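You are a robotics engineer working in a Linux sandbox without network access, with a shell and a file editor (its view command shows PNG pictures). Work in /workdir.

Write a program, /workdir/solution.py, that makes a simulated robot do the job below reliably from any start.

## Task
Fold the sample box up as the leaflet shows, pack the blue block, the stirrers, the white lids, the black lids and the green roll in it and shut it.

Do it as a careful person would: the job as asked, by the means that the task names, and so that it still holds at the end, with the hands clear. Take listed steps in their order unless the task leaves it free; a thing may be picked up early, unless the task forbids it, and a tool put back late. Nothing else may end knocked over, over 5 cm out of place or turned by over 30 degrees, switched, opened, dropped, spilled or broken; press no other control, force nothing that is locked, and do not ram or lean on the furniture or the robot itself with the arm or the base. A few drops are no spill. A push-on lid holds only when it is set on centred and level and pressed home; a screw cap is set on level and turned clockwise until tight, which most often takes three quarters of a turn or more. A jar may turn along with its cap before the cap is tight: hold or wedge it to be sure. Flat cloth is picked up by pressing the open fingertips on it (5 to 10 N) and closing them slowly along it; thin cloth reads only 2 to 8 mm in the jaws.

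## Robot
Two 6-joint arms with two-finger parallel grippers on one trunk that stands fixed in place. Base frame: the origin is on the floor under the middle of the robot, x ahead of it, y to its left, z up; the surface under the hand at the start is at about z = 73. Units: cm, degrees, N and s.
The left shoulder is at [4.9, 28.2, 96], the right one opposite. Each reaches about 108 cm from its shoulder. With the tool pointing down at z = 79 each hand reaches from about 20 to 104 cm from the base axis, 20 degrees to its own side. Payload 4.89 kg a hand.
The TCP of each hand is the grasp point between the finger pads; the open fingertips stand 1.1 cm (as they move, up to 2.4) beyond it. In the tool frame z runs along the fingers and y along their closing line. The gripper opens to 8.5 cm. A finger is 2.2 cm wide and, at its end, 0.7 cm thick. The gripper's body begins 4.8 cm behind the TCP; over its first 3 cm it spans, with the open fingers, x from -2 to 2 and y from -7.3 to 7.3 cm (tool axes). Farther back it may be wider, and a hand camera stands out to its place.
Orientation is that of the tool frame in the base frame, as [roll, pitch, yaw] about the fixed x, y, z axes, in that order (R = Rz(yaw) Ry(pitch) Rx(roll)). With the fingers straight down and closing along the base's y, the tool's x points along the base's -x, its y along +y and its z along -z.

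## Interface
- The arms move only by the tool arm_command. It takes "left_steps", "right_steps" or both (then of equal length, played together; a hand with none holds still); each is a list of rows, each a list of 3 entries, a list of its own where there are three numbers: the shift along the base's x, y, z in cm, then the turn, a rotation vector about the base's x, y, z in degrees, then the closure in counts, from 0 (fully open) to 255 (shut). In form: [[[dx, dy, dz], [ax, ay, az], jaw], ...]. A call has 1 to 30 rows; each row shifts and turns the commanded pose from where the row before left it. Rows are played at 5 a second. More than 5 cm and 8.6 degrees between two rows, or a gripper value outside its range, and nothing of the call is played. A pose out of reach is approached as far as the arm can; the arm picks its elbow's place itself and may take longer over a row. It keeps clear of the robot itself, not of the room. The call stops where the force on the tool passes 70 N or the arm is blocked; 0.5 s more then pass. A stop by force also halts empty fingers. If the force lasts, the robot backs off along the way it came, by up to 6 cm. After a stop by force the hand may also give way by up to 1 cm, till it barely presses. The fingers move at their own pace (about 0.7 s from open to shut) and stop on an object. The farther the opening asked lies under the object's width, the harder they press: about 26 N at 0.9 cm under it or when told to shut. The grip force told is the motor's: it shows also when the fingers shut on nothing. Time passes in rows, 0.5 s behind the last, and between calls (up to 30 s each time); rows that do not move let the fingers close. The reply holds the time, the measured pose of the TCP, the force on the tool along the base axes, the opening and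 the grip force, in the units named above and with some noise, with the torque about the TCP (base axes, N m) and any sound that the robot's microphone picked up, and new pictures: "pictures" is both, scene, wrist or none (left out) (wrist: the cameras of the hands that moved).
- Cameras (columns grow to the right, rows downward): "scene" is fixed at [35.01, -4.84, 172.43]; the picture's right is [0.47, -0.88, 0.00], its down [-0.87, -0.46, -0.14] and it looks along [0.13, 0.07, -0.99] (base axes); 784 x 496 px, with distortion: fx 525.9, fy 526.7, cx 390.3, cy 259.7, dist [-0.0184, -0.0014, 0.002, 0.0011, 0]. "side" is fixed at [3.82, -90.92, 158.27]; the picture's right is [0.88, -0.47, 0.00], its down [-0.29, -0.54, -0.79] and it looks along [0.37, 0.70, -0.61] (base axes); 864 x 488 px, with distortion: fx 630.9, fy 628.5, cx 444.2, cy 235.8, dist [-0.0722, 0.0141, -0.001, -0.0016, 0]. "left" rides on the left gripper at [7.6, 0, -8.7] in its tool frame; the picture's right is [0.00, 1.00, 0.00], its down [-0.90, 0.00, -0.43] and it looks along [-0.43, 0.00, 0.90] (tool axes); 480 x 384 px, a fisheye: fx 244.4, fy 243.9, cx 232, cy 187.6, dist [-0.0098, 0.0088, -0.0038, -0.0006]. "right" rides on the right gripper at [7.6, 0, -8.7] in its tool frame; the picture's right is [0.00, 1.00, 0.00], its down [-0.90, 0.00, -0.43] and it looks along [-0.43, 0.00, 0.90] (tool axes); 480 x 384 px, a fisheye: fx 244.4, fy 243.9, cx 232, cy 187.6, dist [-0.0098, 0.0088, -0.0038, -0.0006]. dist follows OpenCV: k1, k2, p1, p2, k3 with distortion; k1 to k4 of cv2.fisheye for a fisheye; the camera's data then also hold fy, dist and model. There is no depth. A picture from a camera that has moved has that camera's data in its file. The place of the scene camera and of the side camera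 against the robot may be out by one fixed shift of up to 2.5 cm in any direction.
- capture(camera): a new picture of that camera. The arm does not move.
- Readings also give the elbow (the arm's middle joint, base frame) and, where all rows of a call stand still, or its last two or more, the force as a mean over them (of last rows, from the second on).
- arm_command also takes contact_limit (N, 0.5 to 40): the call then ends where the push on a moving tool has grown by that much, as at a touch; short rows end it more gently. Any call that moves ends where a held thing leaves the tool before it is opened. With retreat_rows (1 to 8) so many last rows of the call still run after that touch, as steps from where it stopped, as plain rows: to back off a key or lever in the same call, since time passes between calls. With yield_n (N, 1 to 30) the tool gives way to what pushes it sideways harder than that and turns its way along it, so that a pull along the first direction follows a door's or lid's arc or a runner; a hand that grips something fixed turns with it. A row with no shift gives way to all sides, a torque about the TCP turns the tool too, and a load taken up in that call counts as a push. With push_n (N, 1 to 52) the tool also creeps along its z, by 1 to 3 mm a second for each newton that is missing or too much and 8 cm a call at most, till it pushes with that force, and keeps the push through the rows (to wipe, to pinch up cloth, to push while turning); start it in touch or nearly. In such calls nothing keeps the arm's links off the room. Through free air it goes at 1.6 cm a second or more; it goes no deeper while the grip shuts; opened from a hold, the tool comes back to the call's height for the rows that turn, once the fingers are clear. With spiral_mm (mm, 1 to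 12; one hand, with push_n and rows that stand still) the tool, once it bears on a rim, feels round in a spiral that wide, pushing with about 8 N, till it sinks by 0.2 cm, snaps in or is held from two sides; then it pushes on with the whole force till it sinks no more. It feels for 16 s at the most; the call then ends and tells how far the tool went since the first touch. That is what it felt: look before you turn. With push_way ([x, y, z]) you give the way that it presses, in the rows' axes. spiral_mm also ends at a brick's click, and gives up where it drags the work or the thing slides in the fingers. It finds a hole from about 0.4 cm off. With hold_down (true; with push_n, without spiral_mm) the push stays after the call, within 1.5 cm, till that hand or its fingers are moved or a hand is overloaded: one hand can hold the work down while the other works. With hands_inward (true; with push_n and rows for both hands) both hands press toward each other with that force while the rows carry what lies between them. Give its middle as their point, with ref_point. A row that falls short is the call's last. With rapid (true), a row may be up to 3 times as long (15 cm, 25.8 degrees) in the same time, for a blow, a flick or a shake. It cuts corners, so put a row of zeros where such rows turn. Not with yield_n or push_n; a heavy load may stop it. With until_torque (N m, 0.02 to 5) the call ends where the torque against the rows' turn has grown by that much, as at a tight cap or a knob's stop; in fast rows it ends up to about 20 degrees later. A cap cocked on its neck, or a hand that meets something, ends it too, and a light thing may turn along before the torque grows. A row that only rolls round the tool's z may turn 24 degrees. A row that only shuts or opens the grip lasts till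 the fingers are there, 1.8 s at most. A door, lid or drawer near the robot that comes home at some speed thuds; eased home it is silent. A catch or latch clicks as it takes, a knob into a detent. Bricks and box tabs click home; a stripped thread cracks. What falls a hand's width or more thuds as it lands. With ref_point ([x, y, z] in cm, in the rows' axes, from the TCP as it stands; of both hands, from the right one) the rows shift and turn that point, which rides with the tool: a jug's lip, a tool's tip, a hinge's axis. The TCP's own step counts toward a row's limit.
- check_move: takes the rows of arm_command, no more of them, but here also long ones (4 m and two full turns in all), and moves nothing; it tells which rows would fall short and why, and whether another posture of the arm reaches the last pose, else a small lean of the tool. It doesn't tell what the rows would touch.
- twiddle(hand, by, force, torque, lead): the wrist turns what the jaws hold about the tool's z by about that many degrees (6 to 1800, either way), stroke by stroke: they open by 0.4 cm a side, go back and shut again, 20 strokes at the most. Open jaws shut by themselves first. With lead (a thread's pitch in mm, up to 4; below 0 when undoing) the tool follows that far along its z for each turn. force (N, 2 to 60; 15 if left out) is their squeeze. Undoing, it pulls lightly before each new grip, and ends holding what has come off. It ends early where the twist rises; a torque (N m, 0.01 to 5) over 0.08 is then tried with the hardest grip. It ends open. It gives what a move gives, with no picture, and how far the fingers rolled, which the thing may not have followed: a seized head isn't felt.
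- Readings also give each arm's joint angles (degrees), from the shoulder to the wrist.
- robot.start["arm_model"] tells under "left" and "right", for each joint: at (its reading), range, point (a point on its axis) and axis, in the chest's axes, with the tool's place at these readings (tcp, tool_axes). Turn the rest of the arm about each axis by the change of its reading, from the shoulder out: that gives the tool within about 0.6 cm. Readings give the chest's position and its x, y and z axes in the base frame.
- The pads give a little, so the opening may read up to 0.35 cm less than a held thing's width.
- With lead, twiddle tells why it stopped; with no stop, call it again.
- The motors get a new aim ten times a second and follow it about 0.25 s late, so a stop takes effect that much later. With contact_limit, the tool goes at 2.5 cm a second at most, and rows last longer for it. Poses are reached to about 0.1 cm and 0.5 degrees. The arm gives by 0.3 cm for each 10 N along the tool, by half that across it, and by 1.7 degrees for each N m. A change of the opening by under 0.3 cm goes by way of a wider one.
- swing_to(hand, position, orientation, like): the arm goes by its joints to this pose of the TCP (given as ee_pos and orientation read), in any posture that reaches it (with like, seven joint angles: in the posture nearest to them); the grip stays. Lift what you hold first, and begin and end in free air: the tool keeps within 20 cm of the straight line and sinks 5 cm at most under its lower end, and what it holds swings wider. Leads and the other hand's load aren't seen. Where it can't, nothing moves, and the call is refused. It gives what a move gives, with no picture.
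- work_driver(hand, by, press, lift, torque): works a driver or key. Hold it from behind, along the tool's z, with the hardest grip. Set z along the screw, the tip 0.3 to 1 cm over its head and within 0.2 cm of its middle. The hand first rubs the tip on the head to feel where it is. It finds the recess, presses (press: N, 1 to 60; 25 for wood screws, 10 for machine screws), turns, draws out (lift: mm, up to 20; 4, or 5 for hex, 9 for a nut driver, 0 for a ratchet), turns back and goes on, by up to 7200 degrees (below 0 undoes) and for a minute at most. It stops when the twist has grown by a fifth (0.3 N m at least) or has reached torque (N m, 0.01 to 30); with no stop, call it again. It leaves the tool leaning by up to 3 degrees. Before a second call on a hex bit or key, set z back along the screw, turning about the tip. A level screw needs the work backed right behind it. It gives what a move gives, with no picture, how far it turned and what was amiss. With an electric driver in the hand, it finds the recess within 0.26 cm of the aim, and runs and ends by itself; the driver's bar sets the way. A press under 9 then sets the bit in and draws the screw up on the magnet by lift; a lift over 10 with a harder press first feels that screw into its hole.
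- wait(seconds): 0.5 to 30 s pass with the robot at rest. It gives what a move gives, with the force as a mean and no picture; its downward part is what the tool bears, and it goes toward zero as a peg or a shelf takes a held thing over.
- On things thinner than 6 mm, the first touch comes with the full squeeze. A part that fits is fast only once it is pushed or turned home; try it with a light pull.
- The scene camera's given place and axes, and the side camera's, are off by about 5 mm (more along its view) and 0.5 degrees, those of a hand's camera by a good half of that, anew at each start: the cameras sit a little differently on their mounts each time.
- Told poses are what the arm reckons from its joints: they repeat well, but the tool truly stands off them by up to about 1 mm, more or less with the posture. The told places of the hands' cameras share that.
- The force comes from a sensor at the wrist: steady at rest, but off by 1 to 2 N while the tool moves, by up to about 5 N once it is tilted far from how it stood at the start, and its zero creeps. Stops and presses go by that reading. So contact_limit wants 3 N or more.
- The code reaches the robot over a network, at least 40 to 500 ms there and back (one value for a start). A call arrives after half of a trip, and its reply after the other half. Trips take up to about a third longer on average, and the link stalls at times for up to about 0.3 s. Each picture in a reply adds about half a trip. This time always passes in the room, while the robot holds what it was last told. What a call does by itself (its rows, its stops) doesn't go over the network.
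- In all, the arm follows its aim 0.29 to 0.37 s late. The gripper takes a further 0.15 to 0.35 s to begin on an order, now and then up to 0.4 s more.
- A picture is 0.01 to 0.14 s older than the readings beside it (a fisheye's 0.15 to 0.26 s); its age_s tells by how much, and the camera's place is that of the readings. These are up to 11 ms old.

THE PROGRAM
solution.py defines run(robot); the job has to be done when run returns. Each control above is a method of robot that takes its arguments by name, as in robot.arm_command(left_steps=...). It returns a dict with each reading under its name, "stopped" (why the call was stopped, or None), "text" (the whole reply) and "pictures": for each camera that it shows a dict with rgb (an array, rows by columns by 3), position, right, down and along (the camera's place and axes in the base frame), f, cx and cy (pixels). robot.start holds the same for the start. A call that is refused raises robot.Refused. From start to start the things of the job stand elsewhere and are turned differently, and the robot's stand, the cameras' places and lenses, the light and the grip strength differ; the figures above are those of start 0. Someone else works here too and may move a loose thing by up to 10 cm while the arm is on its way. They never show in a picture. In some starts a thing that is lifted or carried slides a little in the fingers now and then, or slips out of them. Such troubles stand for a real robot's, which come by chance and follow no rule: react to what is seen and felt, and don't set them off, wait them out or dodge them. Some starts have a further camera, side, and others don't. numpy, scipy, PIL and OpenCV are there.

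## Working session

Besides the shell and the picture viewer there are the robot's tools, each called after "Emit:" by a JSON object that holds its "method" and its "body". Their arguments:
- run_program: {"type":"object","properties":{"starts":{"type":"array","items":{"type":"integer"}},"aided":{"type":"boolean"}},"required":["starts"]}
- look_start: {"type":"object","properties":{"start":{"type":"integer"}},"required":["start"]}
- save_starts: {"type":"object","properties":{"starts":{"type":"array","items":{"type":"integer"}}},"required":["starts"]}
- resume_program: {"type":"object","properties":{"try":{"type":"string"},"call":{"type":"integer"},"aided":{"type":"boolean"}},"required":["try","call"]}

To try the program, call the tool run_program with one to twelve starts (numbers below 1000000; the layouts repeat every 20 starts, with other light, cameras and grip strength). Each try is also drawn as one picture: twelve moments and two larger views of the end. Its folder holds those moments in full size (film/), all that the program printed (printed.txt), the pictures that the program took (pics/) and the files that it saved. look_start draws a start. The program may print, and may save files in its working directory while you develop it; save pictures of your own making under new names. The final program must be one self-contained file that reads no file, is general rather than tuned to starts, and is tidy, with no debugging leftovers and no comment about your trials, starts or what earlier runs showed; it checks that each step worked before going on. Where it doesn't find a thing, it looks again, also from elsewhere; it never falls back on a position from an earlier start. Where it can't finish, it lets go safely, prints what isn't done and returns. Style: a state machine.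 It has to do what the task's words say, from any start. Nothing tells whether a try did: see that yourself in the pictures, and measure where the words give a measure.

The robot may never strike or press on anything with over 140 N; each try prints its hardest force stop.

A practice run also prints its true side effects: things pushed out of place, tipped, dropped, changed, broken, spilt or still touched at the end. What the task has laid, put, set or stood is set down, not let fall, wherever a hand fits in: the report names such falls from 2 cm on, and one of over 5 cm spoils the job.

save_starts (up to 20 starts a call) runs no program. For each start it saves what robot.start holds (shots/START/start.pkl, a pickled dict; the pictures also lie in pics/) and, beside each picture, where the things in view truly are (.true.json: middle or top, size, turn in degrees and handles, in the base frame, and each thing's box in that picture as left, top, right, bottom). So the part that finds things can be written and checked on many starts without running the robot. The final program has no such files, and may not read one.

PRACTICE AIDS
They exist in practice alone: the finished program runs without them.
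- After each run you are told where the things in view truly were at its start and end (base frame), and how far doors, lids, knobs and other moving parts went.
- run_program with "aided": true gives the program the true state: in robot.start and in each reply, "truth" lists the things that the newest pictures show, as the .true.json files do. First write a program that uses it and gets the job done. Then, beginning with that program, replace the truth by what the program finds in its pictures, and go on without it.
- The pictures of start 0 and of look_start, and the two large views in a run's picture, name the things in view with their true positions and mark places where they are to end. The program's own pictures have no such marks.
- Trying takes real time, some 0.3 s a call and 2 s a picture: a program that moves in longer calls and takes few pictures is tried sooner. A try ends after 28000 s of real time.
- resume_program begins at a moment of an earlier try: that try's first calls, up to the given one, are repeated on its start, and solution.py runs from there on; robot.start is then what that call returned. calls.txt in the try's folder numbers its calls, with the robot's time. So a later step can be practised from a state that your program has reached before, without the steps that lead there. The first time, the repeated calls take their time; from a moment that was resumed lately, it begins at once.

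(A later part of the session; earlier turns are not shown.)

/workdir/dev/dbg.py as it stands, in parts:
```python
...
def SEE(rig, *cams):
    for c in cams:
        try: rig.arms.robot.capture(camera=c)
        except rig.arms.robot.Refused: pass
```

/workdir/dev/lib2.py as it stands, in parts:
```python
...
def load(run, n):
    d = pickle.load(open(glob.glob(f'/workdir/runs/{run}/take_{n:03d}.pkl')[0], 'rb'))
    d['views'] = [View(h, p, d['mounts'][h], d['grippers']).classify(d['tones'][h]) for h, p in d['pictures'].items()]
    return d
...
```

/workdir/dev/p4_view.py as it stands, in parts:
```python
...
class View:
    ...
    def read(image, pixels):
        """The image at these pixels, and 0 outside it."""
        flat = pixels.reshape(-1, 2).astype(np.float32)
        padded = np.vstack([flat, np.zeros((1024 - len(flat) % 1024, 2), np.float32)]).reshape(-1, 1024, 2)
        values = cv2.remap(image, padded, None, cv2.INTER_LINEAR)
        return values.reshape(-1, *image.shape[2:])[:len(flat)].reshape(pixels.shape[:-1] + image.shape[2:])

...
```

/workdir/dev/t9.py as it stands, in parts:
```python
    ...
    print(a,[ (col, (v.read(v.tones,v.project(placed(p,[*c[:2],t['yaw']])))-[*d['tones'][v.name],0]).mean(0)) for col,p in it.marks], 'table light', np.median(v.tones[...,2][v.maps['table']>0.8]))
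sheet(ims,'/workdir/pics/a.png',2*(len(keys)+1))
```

Emit:
{"method": "run_program", "body": {"starts": [2,15,16,18,19,7], "aided": true}}

```text
start 2: the program ran to its end; ended at 680 s after 340 calls; force stops 0; side effects: none; picture: runs/037_start2/film.png
truly, at the start (base frame, cm): sample box middle [53.0, 3.1, 73.1], turned -95.0 degrees; blue block middle [71.4, 20.7, 73.8], turned -137.0 degrees; sample box inside top [53.1, 3.1, 73.3], turned -95.0 degrees; stirrers middle [43.7, -14.9, 73.8], turned 164.0 degrees; white lids middle [45.1, 23.0, 73.8], turned -102.0 degrees; black lids middle [52.4, -23.5, 73.8], turned -166.0 degrees; green roll middle [61.8, 19.2, 73.8], turned 27.0 degrees; sample box right back ear middle [61.9, -9.6, 73.1], turned to 0.0 degrees (shut 90.0, open 0.0); folded blue t-shirt middle [58.1, 45.8, 75.9], turned -89.0 degrees; sample box right side middle [52.0, -8.9, 73.1], turned to 0.0 degrees (shut 90.0, open 0.0); folded red t-shirt middle [58.8, 46.1, 73.9], turned -91.0 degrees; sample box right lid wing middle [71.8, -9.4, 73.1], turned to 0.0 degrees (shut 90.0, open 0.0); sample box back wall middle [63.0, 2.3, 73.1], turned to -0.0 degrees (shut 90.0, open 0.0); sample box right front ear middle [41.8, -8.0, 73.1], turned to -0.0 degrees (shut 90.0, open 0.0); rusty wheel middle [49.7, -34.5, 74.1], turned -90.0 degrees; sample box left back ear middle [63.9, 14.3, 73.1], turned to 0.0 degrees (shut 90.0, open 0.0)
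truly, at the end (base frame, cm): sample box middle [53.4, 3.4, 73.1], turned -93.0 degrees; sample box inside top [53.6, 3.3, 73.3], turned -93.0 degrees; sample box left lid wing middle [54.3, 12.5, 75.9], turned to 89.3 degrees (shut 90.0, open 0.0); sample box left side middle [53.9, 13.0, 75.5], turned to 89.5 degrees (shut 90.0, open 0.0); sample box wall top middle [46.1, 3.7, 77.9], turned to 84.1 degrees (shut 90.0, open 0.0); sample box lid middle [54.1, 3.3, 77.7], turned to 93.5 degrees (shut 90.0, open 0.0); sample box right lid wing middle [53.5, -5.8, 75.9], turned to 91.3 degrees (shut 90.0, open 0.0); sample box right side middle [53.0, -6.3, 75.5], turned to 90.3 degrees (shut 90.0, open 0.0); sample box lid flap middle [46.9, 3.6, 75.7], turned to 86.2 degrees (shut 90.0, open 0.0); sample box inner wall middle [46.5, 3.7, 75.6], turned to 94.9 degrees (shut 90.0, open 0.0); sample box front wall middle [45.8, 3.7, 75.5], turned to 89.4 degrees (shut 90.0, open 0.0); rusty wheel middle [49.7, -34.5, 74.1], turned -90.0 degrees; sample box back wall middle [61.2, 3.0, 75.5], turned to 87.4 degrees (shut 90.0, open 0.0); brass thumb nut middle [57.7, -45.7, 79.9], turned -90.0 degrees; folded blue t-shirt middle [58.1, 45.8, 75.9], turned -89.0 degrees; folded red t-shirt middle [58.8, 46.1, 73.9], turned -91.0 degrees
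truly, parts that move: sample box right back ear turns from 90 (shut) to 0 (open) degrees: 0 at the start, -54.2 to 167.1 on the way, 88 at the end; sample box right side turns from 90 (shut) to 0 (open) degrees: 0 at the start, 0 to 154.6 on the way, 90.3 at the end; sample box right lid wing turns from 90 (shut) to 0 (open) degrees: 0 at the start, 0 to 170.2 on the way, 91.3 at the end; sample box back wall turns from 90 (shut) to 0 (open) degrees: -0 at the start, -0 to 89.9 on the way, 87.4 at the end; sample box right front ear turns from 90 (shut) to 0 (open) degrees: -0 at the start, -54.3 to 156.1 on the way, 89.6 at the end; sample box left back ear turns from 90 (shut) to 0 (open) degrees: 0 at the start, -48.7 to 168.6 on the way, 89.6 at the end; sample box left side turns from 90 (shut) to 0 (open) degrees: 0 at the start, 0 to 153.1 on the way, 89.5 at the end; sample box left front ear turns from 90 (shut) to 0 (open) degrees: -0 at the start, -48.7 to 156.2 on the way, 89.6 at the end
The box is folded, packed and shut.

start 15: the program ran to its end; ended at 687 s after 369 calls; force stops 2, the hardest at 77 N; side effects: none; picture: runs/037_start15/film.png
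truly, at the start (base frame, cm): sample box middle [47.2, 4.2, 73.1], turned -63.0 degrees; blue block middle [51.1, 26.5, 73.8], turned 174.0 degrees; sample box inside top [47.3, 4.3, 73.3], turned -63.0 degrees; stirrers middle [38.4, -20.6, 73.8], turned 94.0 degrees; white lids middle [41.2, 23.8, 73.8], turned 107.0 degrees; black lids middle [63.8, -22.8, 73.8], turned -179.0 degrees; green roll middle [33.5, 21.6, 73.8], turned 80.0 degrees; brass thumb nut middle [52.7, -40.7, 79.9], turned -90.0 degrees; sample box left back ear middle [50.6, 19.4, 73.1], turned to 0.0 degrees (shut 90.0, open 0.0); sample box left lid wing middle [59.9, 23.0, 73.1], turned to 0.0 degrees (shut 90.0, open 0.0); folded blue t-shirt middle [53.1, 50.8, 75.9], turned -89.0 degrees; sample box left side middle [41.7, 15.0, 73.1], turned to 0.0 degrees (shut 90.0, open 0.0); folded red t-shirt middle [53.8, 51.1, 73.9], turned -91.0 degrees; yellow bridge middle [52.7, -46.5, 78.6], turned -90.0 degrees; leaflet middle [78.6, -46.5, 86.3], turned -90.0 degrees; rusty wheel middle [44.7, -29.5, 74.1], turned -90.0 degrees
truly, at the end (base frame, cm): sample box inside top [42.7, 2.1, 73.3], turned -33.0 degrees; sample box back wall middle [46.9, 8.5, 75.5], turned to 87.4 degrees (shut 90.0, open 0.0); sample box lid middle [43.0, 2.5, 77.6], turned to 94.8 degrees (shut 90.0, open 0.0); sample box wall top middle [38.6, -4.2, 77.9], turned to 84.5 degrees (shut 90.0, open 0.0); brass thumb nut middle [52.7, -40.7, 79.9], turned -90.0 degrees; rusty wheel middle [44.7, -29.5, 74.1], turned -90.0 degrees; sample box right side middle [50.7, -3.3, 75.5], turned to 89.7 degrees (shut 90.0, open 0.0); sample box right lid wing middle [50.7, -2.7, 75.8], turned to 87.8 degrees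 (shut 90.0, open 0.0); sample box left lid wing middle [35.1, 7.4, 75.8], turned to 87.8 degrees (shut 90.0, open 0.0); sample box front wall middle [38.5, -4.5, 75.5], turned to 89.4 degrees (shut 90.0, open 0.0); sample box inner wall middle [38.8, -3.9, 75.6], turned to 94.6 degrees (shut 90.0, open 0.0); sample box lid flap middle [39.1, -3.5, 75.4], turned to 84.8 degrees (shut 90.0, open 0.0); sample box left side middle [34.5, 7.2, 75.5], turned to 89.7 degrees (shut 90.0, open 0.0); yellow bridge middle [52.7, -46.5, 78.6], turned -90.0 degrees; new wheel middle [52.7, -46.5, 76.9], turned -90.0 degrees; brass thumb nut middle [52.7, -52.3, 79.9], turned -90.0 degrees
truly, parts that move: sample box left back ear turns from 90 (shut) to 0 (open) degrees: 0 at the start, -58.8 to 168.3 on the way, 89.4 at the end; sample box left lid wing turns from 90 (shut) to 0 (open) degrees: 0 at the start, 0 to 170.6 on the way, 87.8 at the end; sample box left side turns from 90 (shut) to 0 (open) degrees: 0 at the start, 0 to 155.9 on the way, 89.7 at the end; sample box right front ear turns from 90 (shut) to 0 (open) degrees: -0 at the start, -48.6 to 155.5 on the way, 89.6 at the end; sample box back wall turns from 90 (shut) to 0 (open) degrees: -0 at the start, -0 to 87.9 on the way, 87.4 at the end; sample box right side turns from 90 (shut) to 0 (open) degrees: 0 at the start, 0 to 153.1 on the way, 89.7 at the end; sample box lid turns from 90 (shut) to 0 (open) degrees: 0 at the start, -2.6 to 94.8 on the way, 94.8 at the end; sample box right back ear turns from 90 (shut) to 0 (open) degrees: 0 at the start, -48.6 to 166.6 on the way, 89.4 at the end
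FOLD: stopped in row 11 (left hand): the force on the tool passed its limit at 71 N (the readings are from after the stop); the commanded pose is now the measured one
CHECK_FOLD: the lid rests at 26 degrees
FOLD: the lid met something
CHECK_FOLD: the lid rests at 27 degrees
The box is folded, packed and shut.

start 16: the program ran to its end; ended at 634 s after 335 calls; force stops 0; side effects: none; picture: runs/037_start16/film.png
truly, at the start (base frame, cm): sample box middle [46.9, 10.2, 73.1], turned -62.0 degrees; blue block middle [77.6, 31.6, 73.8], turned 156.0 degrees; sample box inside top [47.1, 10.3, 73.3], turned -62.0 degrees; stirrers middle [41.7, -14.2, 73.8], turned -95.0 degrees; white lids middle [37.0, 29.1, 73.8], turned -94.0 degrees; black lids middle [61.3, -14.6, 73.8], turned 86.0 degrees; green roll middle [57.2, 33.2, 73.8], turned -42.0 degrees; folded blue t-shirt middle [53.1, 55.8, 75.9], turned -89.0 degrees; sample box right side middle [52.5, -0.4, 73.1], turned to 0.0 degrees (shut 90.0, open 0.0); sample box right front ear middle [43.5, -5.2, 73.1], turned to -0.0 degrees (shut 90.0, open 0.0); folded red t-shirt middle [53.8, 56.1, 73.9], turned -91.0 degrees; rusty wheel middle [44.7, -24.5, 74.1], turned -90.0 degrees; sample box right back ear middle [61.3, 4.3, 73.1], turned to 0.0 degrees (shut 90.0, open 0.0); brass thumb nut middle [52.7, -35.7, 79.9], turned -90.0 degrees; sample box left lid wing middle [59.3, 29.2, 73.1], turned to 0.0 degrees (shut 90.0, open 0.0); sample box front wall middle [38.0, 5.5, 73.1], turned to -0.0 degrees (shut 90.0, open 0.0)
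truly, at the end (base frame, cm): sample box middle [47.5, 10.4, 73.1], turned -64.0 degrees; sample box inside top [47.7, 10.5, 73.3], turned -64.0 degrees; sample box lid middle [48.1, 10.7, 77.8], turned to 93.2 degrees (shut 90.0, open 0.0); sample box left lid wing middle [43.8, 18.9, 76.0], turned to 90.1 degrees (shut 90.0, open 0.0); brass thumb nut middle [52.7, -35.7, 79.9], turned -90.0 degrees; sample box left side middle [43.3, 19.1, 75.5], turned to 89.6 degrees (shut 90.0, open 0.0); sample box back wall middle [54.5, 13.8, 75.5], turned to 87.3 degrees (shut 90.0, open 0.0); sample box wall top middle [40.9, 7.2, 77.8], turned to 92.9 degrees (shut 90.0, open 0.0); rusty wheel middle [44.7, -24.5, 74.1], turned -90.0 degrees; sample box lid flap middle [41.6, 7.5, 75.8], turned to 86.4 degrees (shut 90.0, open 0.0); sample box inner wall middle [41.2, 7.3, 75.5], turned to 86.2 degrees (shut 90.0, open 0.0); sample box front wall middle [40.6, 7.0, 75.5], turned to 89.4 degrees (shut 90.0, open 0.0); sample box right lid wing middle [51.9, 2.3, 76.0], turned to 89.8 degrees (shut 90.0, open 0.0); sample box right side middle [51.7, 1.7, 75.5], turned to 90.1 degrees (shut 90.0, open 0.0); yellow bridge middle [52.7, -41.5, 78.6], turned -90.0 degrees; new wheel middle [52.7, -41.5, 76.9], turned -90.0 degrees
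truly, parts that move: sample box right side turns from 90 (shut) to 0 (open) degrees: 0 at the start, 0 to 150.2 on the way, 90.1 at the end; sample box right front ear turns from 90 (shut) to 0 (open) degrees: -0 at the start, -38.6 to 156.7 on the way, 89.6 at the end; sample box right back ear turns from 90 (shut) to 0 (open) degrees: 0 at the start, -38.6 to 169.1 on the way, 89.5 at the end; sample box left lid wing turns from 90 (shut) to 0 (open) degrees: 0 at the start, 0 to 171 on the way, 90.1 at the end; sample box front wall turns from 90 (shut) to 0 (open) degrees: -0 at the start, -0 to 92.9 on the way, 89.4 at the end; sample box left back ear turns from 90 (shut) to 0 (open) degrees: 0 at the start, -61.4 to 168.7 on the way, 89.4 at the end; sample box back wall turns from 90 (shut) to 0 (open) degrees: -0 at the start, -0 to 89.7 on the way, 87.3 at the end; sample box left side turns from 90 (shut) to 0 (open) degrees: 0 at the start, 0 to 156.7 on the way, 89.6 at the end
CLEAR_WAY: stopped in row 1 (left hand): the held thing left the tool; the commanded pose is now the measured one
The box is folded, packed and shut.

start 18: the program ran to its end; ended at 1058 s after 544 calls; force stops 0; side effects: none; picture: runs/037_start18/film.png
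truly, at the start (base frame, cm): sample box middle [46.4, -3.5, 73.1], turned -87.0 degrees; blue block middle [56.1, 13.4, 73.8], turned 178.0 degrees; sample box inside top [46.6, -3.5, 73.3], turned -87.0 degrees; stirrers middle [59.2, -23.9, 73.8], turned -46.0 degrees; white lids middle [26.8, 11.5, 73.8], turned -41.0 degrees; black lids middle [36.9, -32.6, 73.8], turned 174.0 degrees; green roll middle [44.3, 14.4, 73.8], turned 41.0 degrees; folded blue t-shirt middle [48.0, 35.8, 75.9], turned -89.0 degrees; sample box left back ear middle [55.8, 9.0, 73.1], turned to 0.0 degrees (shut 90.0, open 0.0); folded red t-shirt middle [48.8, 36.1, 73.9], turned -91.0 degrees; sample box left side middle [45.9, 8.5, 73.1], turned to 0.0 degrees (shut 90.0, open 0.0); sample box left lid wing middle [65.7, 8.4, 73.1], turned to 0.0 degrees (shut 90.0, open 0.0); brass thumb nut middle [47.7, -55.7, 79.9], turned -90.0 degrees; sample box left front ear middle [35.7, 8.0, 73.1], turned to -0.0 degrees (shut 90.0, open 0.0); sample box right back ear middle [57.0, -15.0, 73.1], turned to 0.0 degrees (shut 90.0, open 0.0); sample box right lid wing middle [66.8, -13.5, 73.1], turned to 0.0 degrees (shut 90.0, open 0.0)
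truly, at the end (base frame, cm): sample box middle [46.3, -8.9, 73.1], turned -80.0 degrees; sample box inside top [46.5, -8.9, 73.3], turned -80.0 degrees; sample box lid middle [47.0, -8.8, 77.7], turned to 93.5 degrees (shut 90.0, open 0.0); sample box right lid wing middle [48.4, -17.9, 75.9], turned to 90.1 degrees (shut 90.0, open 0.0); sample box right side middle [48.0, -18.4, 75.5], turned to 89.5 degrees (shut 90.0, open 0.0); sample box wall top middle [39.1, -10.2, 77.9], turned to 84.5 degrees (shut 90.0, open 0.0); sample box back wall middle [54.0, -7.5, 75.5], turned to 87.4 degrees (shut 90.0, open 0.0); sample box lid flap middle [39.9, -10.0, 75.7], turned to 86.2 degrees (shut 90.0, open 0.0); sample box inner wall middle [39.4, -10.1, 75.6], turned to 94.6 degrees (shut 90.0, open 0.0); sample box front wall middle [38.7, -10.2, 75.5], turned to 89.4 degrees (shut 90.0, open 0.0); folded blue t-shirt middle [48.0, 35.8, 75.9], turned -89.0 degrees; sample box left lid wing middle [45.1, 0.2, 75.9], turned to 92.4 degrees (shut 90.0, open 0.0); sample box left side middle [44.6, 0.6, 75.5], turned to 90.3 degrees (shut 90.0, open 0.0); folded red t-shirt middle [48.8, 36.1, 73.9], turned -91.0 degrees; rusty wheel middle [39.7, -44.5, 74.1], turned -90.0 degrees
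truly, parts that move: sample box left back ear turns from 90 (shut) to 0 (open) degrees: 0 at the start, -49.6 to 171.2 on the way, 89.3 at the end; sample box left side turns from 90 (shut) to 0 (open) degrees: 0 at the start, 0 to 153.3 on the way, 90.3 at the end; sample box left lid wing turns from 90 (shut) to 0 (open) degrees: 0 at the start, 0 to 172 on the way, 92.4 at the end; sample box left front ear turns from 90 (shut) to 0 (open) degrees: -0 at the start, -49.7 to 155.7 on the way, 89.6 at the end; sample box right back ear turns from 90 (shut) to 0 (open) degrees: 0 at the start, -52.1 to 168 on the way, 90 at the end; sample box right lid wing turns from 90 (shut) to 0 (open) degrees: 0 at the start, 0 to 170.3 on the way, 90.1 at the end; sample box right side turns from 90 (shut) to 0 (open) degrees: 0 at the start, 0 to 154 on the way, 89.5 at the end; sample box right front ear turns from 90 (shut) to 0 (open) degrees: -0 at the start, -52.1 to 155.9 on the way, 89.6 at the end
CLEAR_WAY: there is no free place for the blue block
CLEAR_WAY: there is no free place for the blue block
CLEAR_WAY: there is no free place for the blue block
CLEAR_WAY: there is no free place for the blue block
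CLEAR_WAY: there is no free place for the blue block
CLEAR_WAY: there is no free place for the blue block
CLEAR_WAY: there is no free place for the blue block
CLEAR_WAY: there is no free place for the blue block
CLEAR_WAY: there is no free place for the blue block
CLEAR_WAY: there is no free place for the blue block
CLEAR_WAY: there is no free place for the blue block
CLEAR_WAY: there is no free place for the blue block
CLEAR_WAY: there is no free place for the blue block
CLEAR_WAY: there is no free place for the blue block
CLEAR_WAY: there is no free place for the blue block
CLEAR_WAY: there is no free place for the blue block
CLEAR_WAY: there is no free place for the blue block
CLEAR_WAY: there is no free place for the blue block
CLEAR_WAY: there is no free place for the blue block
CLEAR_WAY: there is no free place for the blue block
PACK: the fingers met something beside the blue block
CHECK_PACK: no blue block at the right place in the box
The box is folded, packed and shut.

start 19: the program ran to its end; ended at 732 s after 372 calls; force stops 0; side effects: none; picture: runs/037_start19/film.png
truly, at the start (base frame, cm): sample box middle [47.3, -1.7, 73.1], turned -67.0 degrees; blue block middle [66.9, 22.0, 73.8], turned 172.0 degrees; sample box inside top [47.5, -1.6, 73.3], turned -67.0 degrees; stirrers middle [33.9, -26.2, 73.8], turned 109.0 degrees; white lids middle [34.1, 18.4, 73.8], turned 12.0 degrees; black lids middle [56.1, -22.9, 73.8], turned -77.0 degrees; green roll middle [42.7, 19.6, 73.8], turned 18.0 degrees; leaflet middle [78.6, -51.5, 86.3], turned -90.0 degrees; sample box left lid wing middle [61.3, 16.2, 73.1], turned to 0.0 degrees (shut 90.0, open 0.0); brass thumb nut middle [52.7, -45.7, 79.9], turned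 -90.0 degrees; folded blue t-shirt middle [53.0, 45.8, 75.9], turned -89.0 degrees; sample box left back ear middle [51.9, 13.3, 73.1], turned to 0.0 degrees (shut 90.0, open 0.0); folded red t-shirt middle [53.7, 46.1, 73.9], turned -91.0 degrees; yellow bridge middle [52.7, -51.5, 78.6], turned -90.0 degrees; sample box lid flap middle [73.7, 9.4, 73.1], turned to 0.0 degrees (shut 90.0, open 0.0); sample box lid middle [65.3, 5.9, 73.1], turned to 0.0 degrees (shut 90.0, open 0.0)
truly, at the end (base frame, cm): sample box middle [47.9, -1.6, 73.1], turned -69.0 degrees; sample box inside top [48.1, -1.5, 73.3], turned -69.0 degrees; sample box right lid wing middle [51.7, -9.9, 75.7], turned to 92.5 degrees (shut 90.0, open 0.0); sample box right side middle [51.5, -10.5, 75.5], turned to 90.1 degrees (shut 90.0, open 0.0); sample box wall top middle [41.1, -4.3, 77.8], turned to 92.7 degrees (shut 90.0, open 0.0); sample box left lid wing middle [45.0, 7.2, 75.7], turned to 90.2 degrees (shut 90.0, open 0.0); sample box left side middle [44.4, 7.4, 75.5], turned to 89.7 degrees (shut 90.0, open 0.0); sample box lid middle [48.6, -1.3, 77.5], turned to 95.1 degrees (shut 90.0, open 0.0); sample box inner wall middle [41.4, -4.1, 75.5], turned to 86.5 degrees (shut 90.0, open 0.0); sample box front wall middle [40.8, -4.4, 75.5], turned to 89.4 degrees (shut 90.0, open 0.0); sample box lid flap middle [41.9, -4.0, 75.3], turned to 84.5 degrees (shut 90.0, open 0.0); sample box back wall middle [55.1, 1.3, 75.5], turned to 87.5 degrees (shut 90.0, open 0.0); rusty wheel middle [44.7, -34.5, 74.1], turned -90.0 degrees; brass thumb nut middle [52.7, -45.7, 79.9], turned -90.0 degrees; folded blue t-shirt middle [53.0, 45.8, 75.9], turned -89.0 degrees; folded red t-shirt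 middle [53.7, 46.1, 73.9], turned -91.0 degrees
truly, parts that move: sample box left lid wing turns from 90 (shut) to 0 (open) degrees: 0 at the start, 0 to 172 on the way, 90.2 at the end; sample box left back ear turns from 90 (shut) to 0 (open) degrees: 0 at the start, -54.7 to 167.9 on the way, 89.4 at the end; sample box lid flap turns from 90 (shut) to 0 (open) degrees: 0 at the start, 0 to 139.2 on the way, 84.5 at the end; sample box lid turns from 90 (shut) to 0 (open) degrees: 0 at the start, -2.4 to 95.1 on the way, 95.1 at the end; sample box right side turns from 90 (shut) to 0 (open) degrees: 0 at the start, 0 to 154 on the way, 90.1 at the end; sample box right front ear turns from 90 (shut) to 0 (open) degrees: -0 at the start, -51.9 to 154.1 on the way, 89.6 at the end; sample box left side turns from 90 (shut) to 0 (open) degrees: 0 at the start, 0 to 154.7 on the way, 89.7 at the end; sample box right back ear turns from 90 (shut) to 0 (open) degrees: 0 at the start, -51.9 to 167.7 on the way, 89.5 at the end
CHECK_FOLD: the lid rests at 30 degrees
The box is folded, packed and shut.

start 7: the program ran to its end; ended at 692 s after 370 calls; force stops 1, the hardest at 76 N; side effects: none; picture: runs/037_start7/film.png
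truly, at the start (base frame, cm): sample box middle [66.3, -0.8, 73.1], turned 89.0 degrees; blue block middle [68.5, 20.9, 73.8], turned -132.0 degrees; sample box inside top [66.1, -0.8, 73.3], turned 89.0 degrees; stirrers middle [51.4, -21.8, 73.8], turned -169.0 degrees; white lids middle [43.9, 20.6, 73.8], turned 157.0 degrees; black lids middle [63.4, -23.8, 73.8], turned 20.0 degrees; green roll middle [52.2, 19.7, 73.8], turned 37.0 degrees; brass thumb nut middle [57.7, -45.7, 79.9], turned -90.0 degrees; folded blue t-shirt middle [58.1, 45.8, 75.9], turned -89.0 degrees; folded red t-shirt middle [58.8, 46.1, 73.9], turned -91.0 degrees; rusty wheel middle [49.7, -34.5, 74.1], turned -90.0 degrees; sample box left side middle [66.1, -12.8, 73.1], turned to 0.0 degrees (shut 90.0, open 0.0); yellow bridge middle [57.7, -51.5, 78.6], turned -90.0 degrees; sample box left back ear middle [56.2, -12.6, 73.1], turned to 0.0 degrees (shut 90.0, open 0.0); sample box left front ear middle [76.4, -12.9, 73.1], turned to -0.0 degrees (shut 90.0, open 0.0); new wheel middle [57.7, -51.5, 76.9], turned -90.0 degrees
truly, at the end (base frame, cm): sample box inside top [77.7, -0.9, 73.3], turned 130.0 degrees; rusty wheel middle [49.7, -34.5, 74.1], turned -90.0 degrees; brass thumb nut middle [57.7, -45.7, 79.9], turned -90.0 degrees; sample box right lid wing middle [71.5, 5.9, 75.7], turned to 87.8 degrees (shut 90.0, open 0.0); sample box right side middle [71.6, 6.6, 75.5], turned to 89.7 degrees (shut 90.0, open 0.0); sample box back wall middle [71.9, -5.8, 75.5], turned to 87.5 degrees (shut 90.0, open 0.0); folded blue t-shirt middle [58.1, 45.8, 75.9], turned -89.0 degrees; folded red t-shirt middle [58.8, 46.1, 73.9], turned -91.0 degrees; yellow bridge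 middle [57.7, -51.5, 78.6], turned -90.0 degrees; sample box lid middle [77.3, -1.3, 77.5], turned to 95.1 degrees (shut 90.0, open 0.0)
truly, parts that move: sample box left side turns from 90 (shut) to 0 (open) degrees: 0 at the start, 0 to 152.4 on the way, 89.7 at the end; sample box left back ear turns from 90 (shut) to 0 (open) degrees: 0 at the start, -46.5 to 167.3 on the way, 89.5 at the end; sample box left front ear turns from 90 (shut) to 0 (open) degrees: -0 at the start, -46.6 to 155 on the way, 89.6 at the end; sample box left lid wing turns from 90 (shut) to 0 (open) degrees: 0 at the start, 0 to 171.9 on the way, 87.8 at the end; sample box right lid wing turns from 90 (shut) to 0 (open) degrees: 0 at the start, 0 to 171.1 on the way, 87.8 at the end; sample box right back ear turns from 90 (shut) to 0 (open) degrees: 0 at the start, -41.4 to 168.3 on the way, 89.5 at the end; sample box right side turns from 90 (shut) to 0 (open) degrees: 0 at the start, 0 to 151 on the way, 89.7 at the end; sample box lid turns from 90 (shut) to 0 (open) degrees: 0 at the start, -2.7 to 95.1 on the way, 95.1 at the end
FOLD: stopped in row 11 (right hand): the force on the tool passed its limit at 76 N (the readings are from after the stop); the commanded pose is now the measured one
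CHECK_FOLD: the lid rests at 29 degrees
FOLD: the lid met something
CHECK_FOLD: the lid rests at 29 degrees
The box is folded, packed and shut.
```

```bash
cd /workdir; for s in 2 15 19; do n=$(grep -m1 "FOLD shut" runs/037_start$s/log.txt | sed 's/.*call \([0-9]*\),.*/\1/'); echo "-- $s $n"; ./S 037_start$s $((n)) $((n+44)) 'spot\|fit \|crease\|SEE scene\|SEE side' | sed 's/box\[.*yaw[-0-9.]*//; s/RS=.* IW=[0-9]*//; s/ g[0-9]*//g'; done
```

```text
-- 2 306
  [306] SEE right  RS=90 LS=89 RBE=88 LBE=90 BW=8 LID=10 FLAP=74 RW=91 LW=89
== FOLD shut the lid (after call 306, cpu 18)
  [307] t=643.0 | L 31.49,2.87,22.08 F-0,0,0 w0.00 | R -7.67,-6.00,7.56 F0,1,1 w0.00 
  [308] t=644.7 cl | R -7.66,-5.98,5.55 F-0,1,1 w0.00 
  [311] SEE right   BW=8 FLAP=74
  [312] t=647.2 press | R -7.52,-5.95,4.94 F-1,-1,21 w0.00 
  [313] t=654.1 | L 8.58,2.84,17.42 F0,1,-1 w0.00 | r 20N 
  [316] SEE right   LID=38 FLAP=75 RW=91 LW=89
  [317] t=657.8 | L -0.66,2.85,12.83 F1,1,0 w0.00 | r 19N 
  [320] SEE right   LID=49 FLAP=74 RW=91 LW=89
  [321] t=662.0 cl | L -3.42,2.89,6.91 F1,-0,2 w0.00 | r 20N 
  [324] SEE right   LID=82 FLAP=101 RW=91 LW=89
  [325] t=664.6 | R -13.09,-6.03,8.87 F-0,1,0 w0.00 
  [328] SEE right  LS=89 LBE=90 FW=89 WT=84 IW=95 BW=90 LID=82 FLAP=95 LW=89
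  [329] t=668.3 cl | L -3.48,2.87,4.74 F-1,1,2 w0.00 
  [332] SEE right  LS=90 LBE=90 FW=89 WT=84 IW=95 BW=89 LID=93 FLAP=87 LW=89
  [333] t=670.7 | L -3.56,2.88,6.33 F-1,1,-0 w0.00 
  [336] SEE right  LS=90 LBE=90 FW=89 WT=84 IW=95 BW=87 LID=94 FLAP=86 LW=89
== CHECK_FOLD shut the lid (after call 336, cpu 19)
  [337] t=676.1 | L 5.00,7.41,16.06 F-0,1,-1 | R 4.96,-7.57,15.78 F0,-0,0 
  [338] SEE left   BW=87 LID=94 FLAP=86 RW=91 LW=89
  [339] SEE right   BW=87 LID=94 FLAP=86 RW=91 LW=89
== FINISH  (after call 339, cpu 19)
  [340] t=679.9 | L -4.48,15.34,34.10 F-0,1,-0 | R -2.55,-22.48,34.07 F0,-0,1 
== END t=679.9 calls 340 cpu 19
-- 15 287
  [287] SEE right  RS=90 LS=89 RBE=88 LBE=90 BW=8 LID=12 FLAP=74 RW=92 LW=89
== FOLD shut the lid (after call 287, cpu 18)
  [288] t=589.5 | L 31.45,3.16,21.99 F0,-0,-1 w0.00 | R -7.53,-6.04,7.56 F-1,-0,-0 w0.00 
  [289] t=591.1 cl | R -7.54,-6.02,5.55 F-0,-0,-0 w0.00 
  [292] SEE right   BW=8 FLAP=74
  [293] t=593.0 press | R -7.43,-6.02,4.98 F-2,0,20 w0.00 
  [294] t=599.8 | L 8.60,3.14,17.41 F1,-1,-1 w0.00 | r 19N 
  [297] SEE right   LID=52 FLAP=75 RW=92 LW=89
  [298] t=603.4 | L 0.95,3.52,15.65 F6,4,7 w0.87 | r 6N stopped in row 11 (left hand): the force on the tool passed its limit at 71 N
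  [301] SEE right   LID=63 FLAP=75 RW=89 LW=88
!! Failed stopped in row 11 (left hand): the force on the tool passed its limit at 71 N
== RECOVER shut the lid (after call 301, cpu 18)
  [302] t=607.2 | L 0.88,3.48,15.81 F2,0,-0 w2.99
  [303] t=610.9 | R -7.81,-6.32,15.97 F-1,0,-1 w2.99
== SURVEY shut the lid (after call 303, cpu 18)
  [304] t=614.1 | L 8.45,12.39,33.81 F-0,-0,-1 | R -7.59,-21.92,33.94 F-1,-0,-0
  [305] SEE left  RS=89 LS=89 LBE=90 BW=25 LID=28 FLAP=75 RW=89 LW=87
  [306] SEE right  RS=89 LS=89 LBE=90 BW=25 LID=28 FLAP=75 RW=89 LW=87
== CHECK_FOLD shut the lid (after call 306, cpu 19)
  [307] t=617.6 | L 4.99,7.51,16.03 F-0,-0,-1 | R 5.02,-7.48,16.01 F-1,-0,0
  [308] SEE left  RS=89 LS=89 RBE=90 LBE=90 BW=25 LID=28 FLAP=75 RW=89 LW=87
  [309] SEE right  RS=89 LS=89 RBE=90 LBE=90 BW=25 LID=28 FLAP=75 RW=89 LW=87
== FOLD shut the lid (after call 309, cpu 20)
  [310] t=623.7 | L 26.50,2.97,22.00 F-0,-1,-1 w0.00 | R -7.53,-6.03,7.56 F-1,-0,0 w0.00
  [311] t=625.2 cl | R -7.57,-6.01,5.51 F-0,0,-0 w0.00
  [314] SEE right   BW=25 LID=28 FLAP=75
  [315] t=627.2 press | R -7.46,-6.02,5.06 F-2,1,20 w0.00
  [316] t=631.5 | L 10.61,3.06,16.93 F0,-0,-0 w0.00 | r 19N
  [319] SEE right   LID=46 FLAP=75 RW=89 LW=87
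  [320] t=635.1 | L 0.17,3.34,14.76 F23,18,48 w0.00 | r 20N
  [323] SEE right   LID=60 FLAP=75 RW=87 LW=85
  [324] t=637.1 cl | L -0.57,3.06,14.31 F2,-1,2 w0.00 | r 4N stopped in row 3 (left hand): the force on the tool passed its limit at 77 N
  [327] SEE right   LID=58 FLAP=75 RW=85 LW=84
!! Failed the lid met something
== RECOVER shut the lid (after call 327, cpu 21)
  [328] t=639.8 | L -0.51,3.05,16.04 F0,-1,-0 w2.99 | r 5N
  [329] t=642.4 | R -7.77,-6.33,16.04 F-1,-0,-1 w2.99
== SURVEY shut the lid (after call 329, cpu 21)
  [330] t=645.1 | L 13.85,8.43,33.93 F-0,-0,-1 | R -11.34,-20.02,34.11 F-1,-0,-1
  [331] SEE left  RBE=90 LBE=90 WT=84 BW=32 LID=30 FLAP=75 RW=85 LW=84
-- 19 305
  [305] SEE right  RS=90 LS=90 RBE=90 LBE=90 BW=10 FLAP=74 RW=93 LW=90
== FOLD shut the lid (after call 305, cpu 18)
  [306] t=658.9 | L 31.59,3.01,22.08 F0,-0,-0 w0.00 | R -7.60,-6.01,7.53 F0,0,-1 w0.00 
  [307] t=660.5 cl | R -7.62,-5.96,5.53 F0,0,-1 w0.00 
  [310] SEE right   BW=10 FLAP=74
  [311] t=662.9 press | R -7.50,-5.95,4.96 F-2,-0,20 w0.00 
  [312] t=669.7 | L 8.48,3.02,17.44 F2,-1,-0 w0.00 | r 20N 
  [315] SEE right   LID=9 FLAP=74 RW=93 LW=90
  [316] t=673.6 | L -0.67,2.99,12.81 F2,-1,1 w0.00 | r 20N 
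  [319] SEE right   LID=49 FLAP=74 RW=93 LW=90
  [320] t=677.8 cl | L -3.45,3.01,6.86 F2,-1,2 w0.00 | r 20N 
  [323] SEE right   LID=82 FLAP=99 RW=93 LW=90
  [324] t=680.4 | R -13.14,-6.00,8.90 F0,0,-2 w0.00 
  [327] SEE right  LS=90 LBE=90 FW=89 WT=93 IW=86 BW=90 LID=82 FLAP=95 LW=90
  [328] t=684.1 cl | L -3.62,3.03,4.76 F1,-1,2 w0.00 
  [331] SEE right  LS=90 LBE=90 FW=89 WT=93 IW=86 BW=90 LID=93 FLAP=87 LW=90
  [332] t=686.7 | L -3.53,3.00,6.36 F0,-0,0 w0.00 
  [335] SEE right  LS=90 LBE=89 FW=89 WT=93 IW=86 BW=87 LID=93 FLAP=86 LW=90
== CHECK_FOLD shut the lid (after call 335, cpu 19)
  [336] t=692.0 | L 5.03,7.54,16.15 F-0,-1,0 | R 5.03,-7.46,15.83 F-0,0,-0 
  [337] SEE left  BW=87 LID=93 FLAP=86 RW=93 LW=90
  [338] SEE right  BW=87 LID=93 FLAP=86 RW=93 LW=90
== FOLD shut the lid (after call 338, cpu 20)
  [339] t=697.9 | L 7.70,3.05,22.02 F0,-0,-0 w0.00 | R -7.59,-5.98,7.56 F0,0,-1 w0.00 
  [340] t=699.5 cl | R -7.64,-5.94,5.53 F-0,1,-1 w0.00 
  [343] SEE right   BW=87 LID=93 FLAP=86 LW=90
  [344] t=702.1 press | R -7.54,-5.93,4.93 F-2,-0,20 w0.00 
  [345] t=706.2 | L 10.91,3.02,16.73 F1,-1,1 w0.00 | r 20N 
  [348] SEE right   BW=87 LID=93 FLAP=87 LW=90
  [349] t=710.5 | L -0.65,3.05,12.73 F1,-1,0 w0.00 | r 20N 
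```

View /workdir/runs/037_start2/film.png

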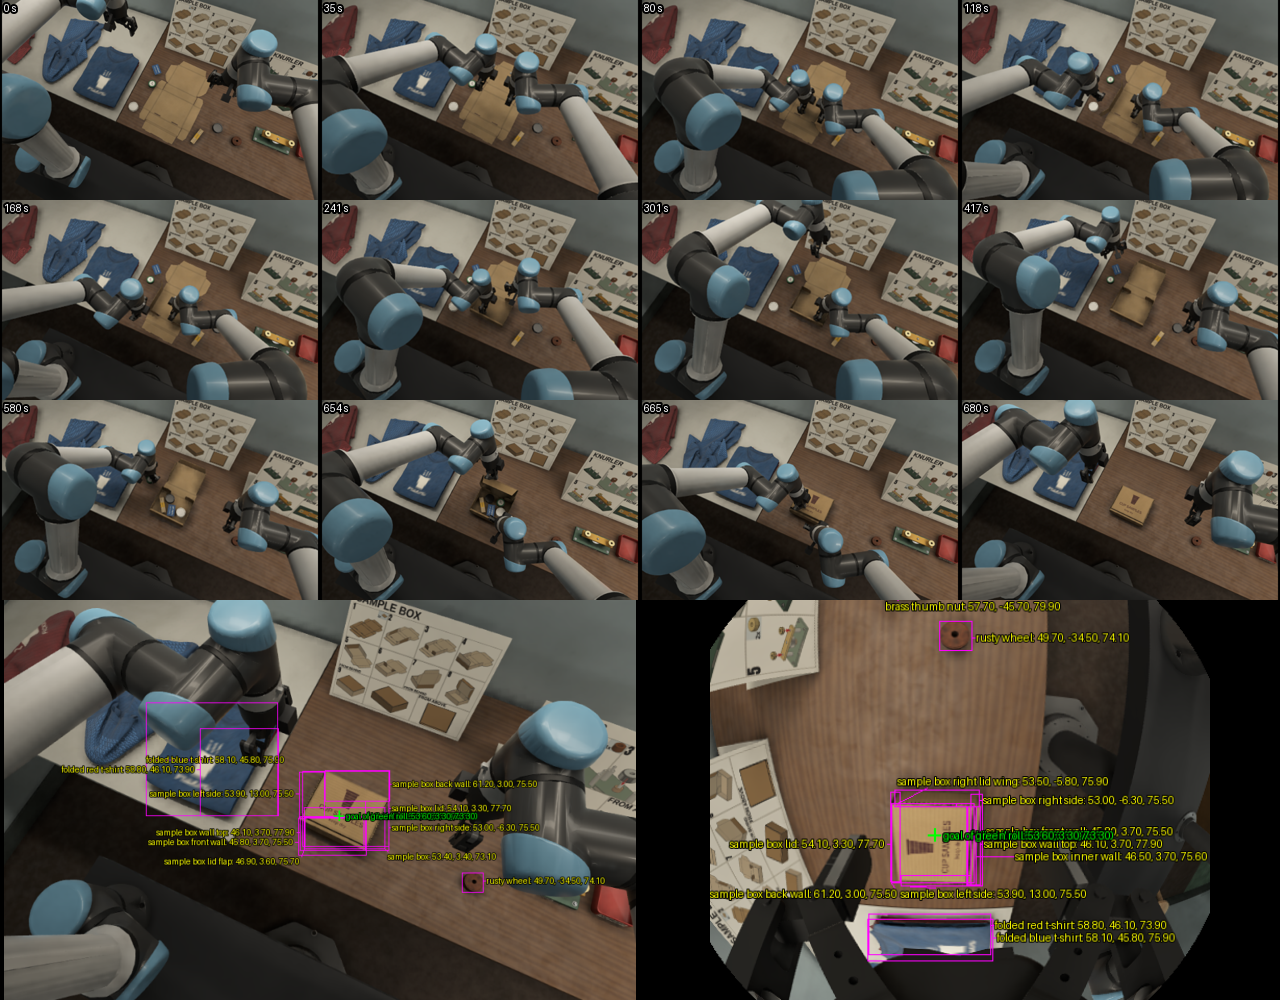

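```bash
cd /workdir && cat > dev/show.py <<'EOF'
"""show.py run n n n ... : pictures of the captures with these log numbers"""
import sys, glob, re, os
from PIL import Image, ImageDraw
run = sys.argv[1]; d = f'/workdir/runs/{run}'
caps = [int(m.group(1)) for m in re.finditer(r'\[(\d+)\] SEE', open(d + '/log.txt').read())]
fs = sorted(glob.glob(d + '/pics/*.png'), key=lambda f: int(os.path.basename(f).split('_')[0]))
fs = fs[len(fs) - len(caps):]
ims = []
for a in sys.argv[2:]:
    n, *crop = a.split(':')
    im = Image.open(fs[caps.index(int(n))]).convert('RGB')
    if crop:
        x, y, w = map(int, crop); im = im.crop((x - w, y - int(w * .8), x + w, y + int(w * .8))).resize((480, 384), Image.BICUBIC)
    ImageDraw.Draw(im).text((3, 3), n, fill=(255, 255, 0)); ims.append(im)
w = max(i.width for i in ims); h = max(i.height for i in ims); c = max(1, 1500 // w) if w < 700 else 2
S = Image.new('RGB', (w * min(c, len(ims)), h * ((len(ims) + c - 1) // c)))
for k, i in enumerate(ims): S.paste(i, (k % c * w, k // c * h))
S.save('/workdir/pics/a.png')
EOF
grep -n "SEE s" runs/037_start15/log.txt | head -12 | cut -c1-200 | sed 's/box\[.*yaw[-0-9.]*//'; python3 dev/show.py 037_start15 295 296 299 300
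```

```text
437:  [290] SEE scene  tilt0 RS=90 LS=89 RFE=90 LFE=90 RBE=88 FW=89 WT=84 IW=96 FLAP=74
438:  [291] SEE side  tilt0 RS=90 LS=89 RBE=88 LBE=90 FW=89 WT=84 IW=96 BW=8 FLAP=74
442:  [295] SEE scene  tilt0 RS=90 RBE=88 FW=90 WT=84 IW=95 LID=52 FLAP=75 RW=92 LW=89
443:  [296] SEE side  tilt0 RS=90 RBE=88 FW=90 WT=84 IW=95 LID=52 FLAP=75 RW=92 LW=89
446:  [299] SEE scene  tilt0 RS=89 RBE=130 FW=90 WT=84 IW=95 LID=63 FLAP=75 RW=89 LW=88
447:  [300] SEE side  tilt0 RS=89 RBE=128 FW=90 WT=84 IW=95 LID=63 FLAP=75 RW=89 LW=88
477:  [312] SEE scene  tilt0 RS=89 LS=89 RBE=90 FW=89 WT=84 IW=95 BW=25 LID=28 FLAP=75
478:  [313] SEE side  tilt0 RS=89 LS=89 RBE=90 FW=89 WT=84 IW=95 BW=25 LID=28 FLAP=75
482:  [317] SEE scene  tilt0 RS=89 RBE=90 FW=90 WT=84 IW=95 LID=45 FLAP=75 RW=89 LW=87
483:  [318] SEE side  tilt0 RS=89 RBE=90 FW=90 WT=84 IW=95 LID=46 FLAP=75 RW=89 LW=87
486:  [321] SEE scene  tilt0 RS=89 RBE=106 FW=90 WT=84 IW=95 LID=60 FLAP=75 RW=88 LW=86
487:  [322] SEE side  tilt0 RS=89 RBE=108 FW=91 WT=84 IW=95 LID=60 FLAP=75 RW=87 LW=85
```

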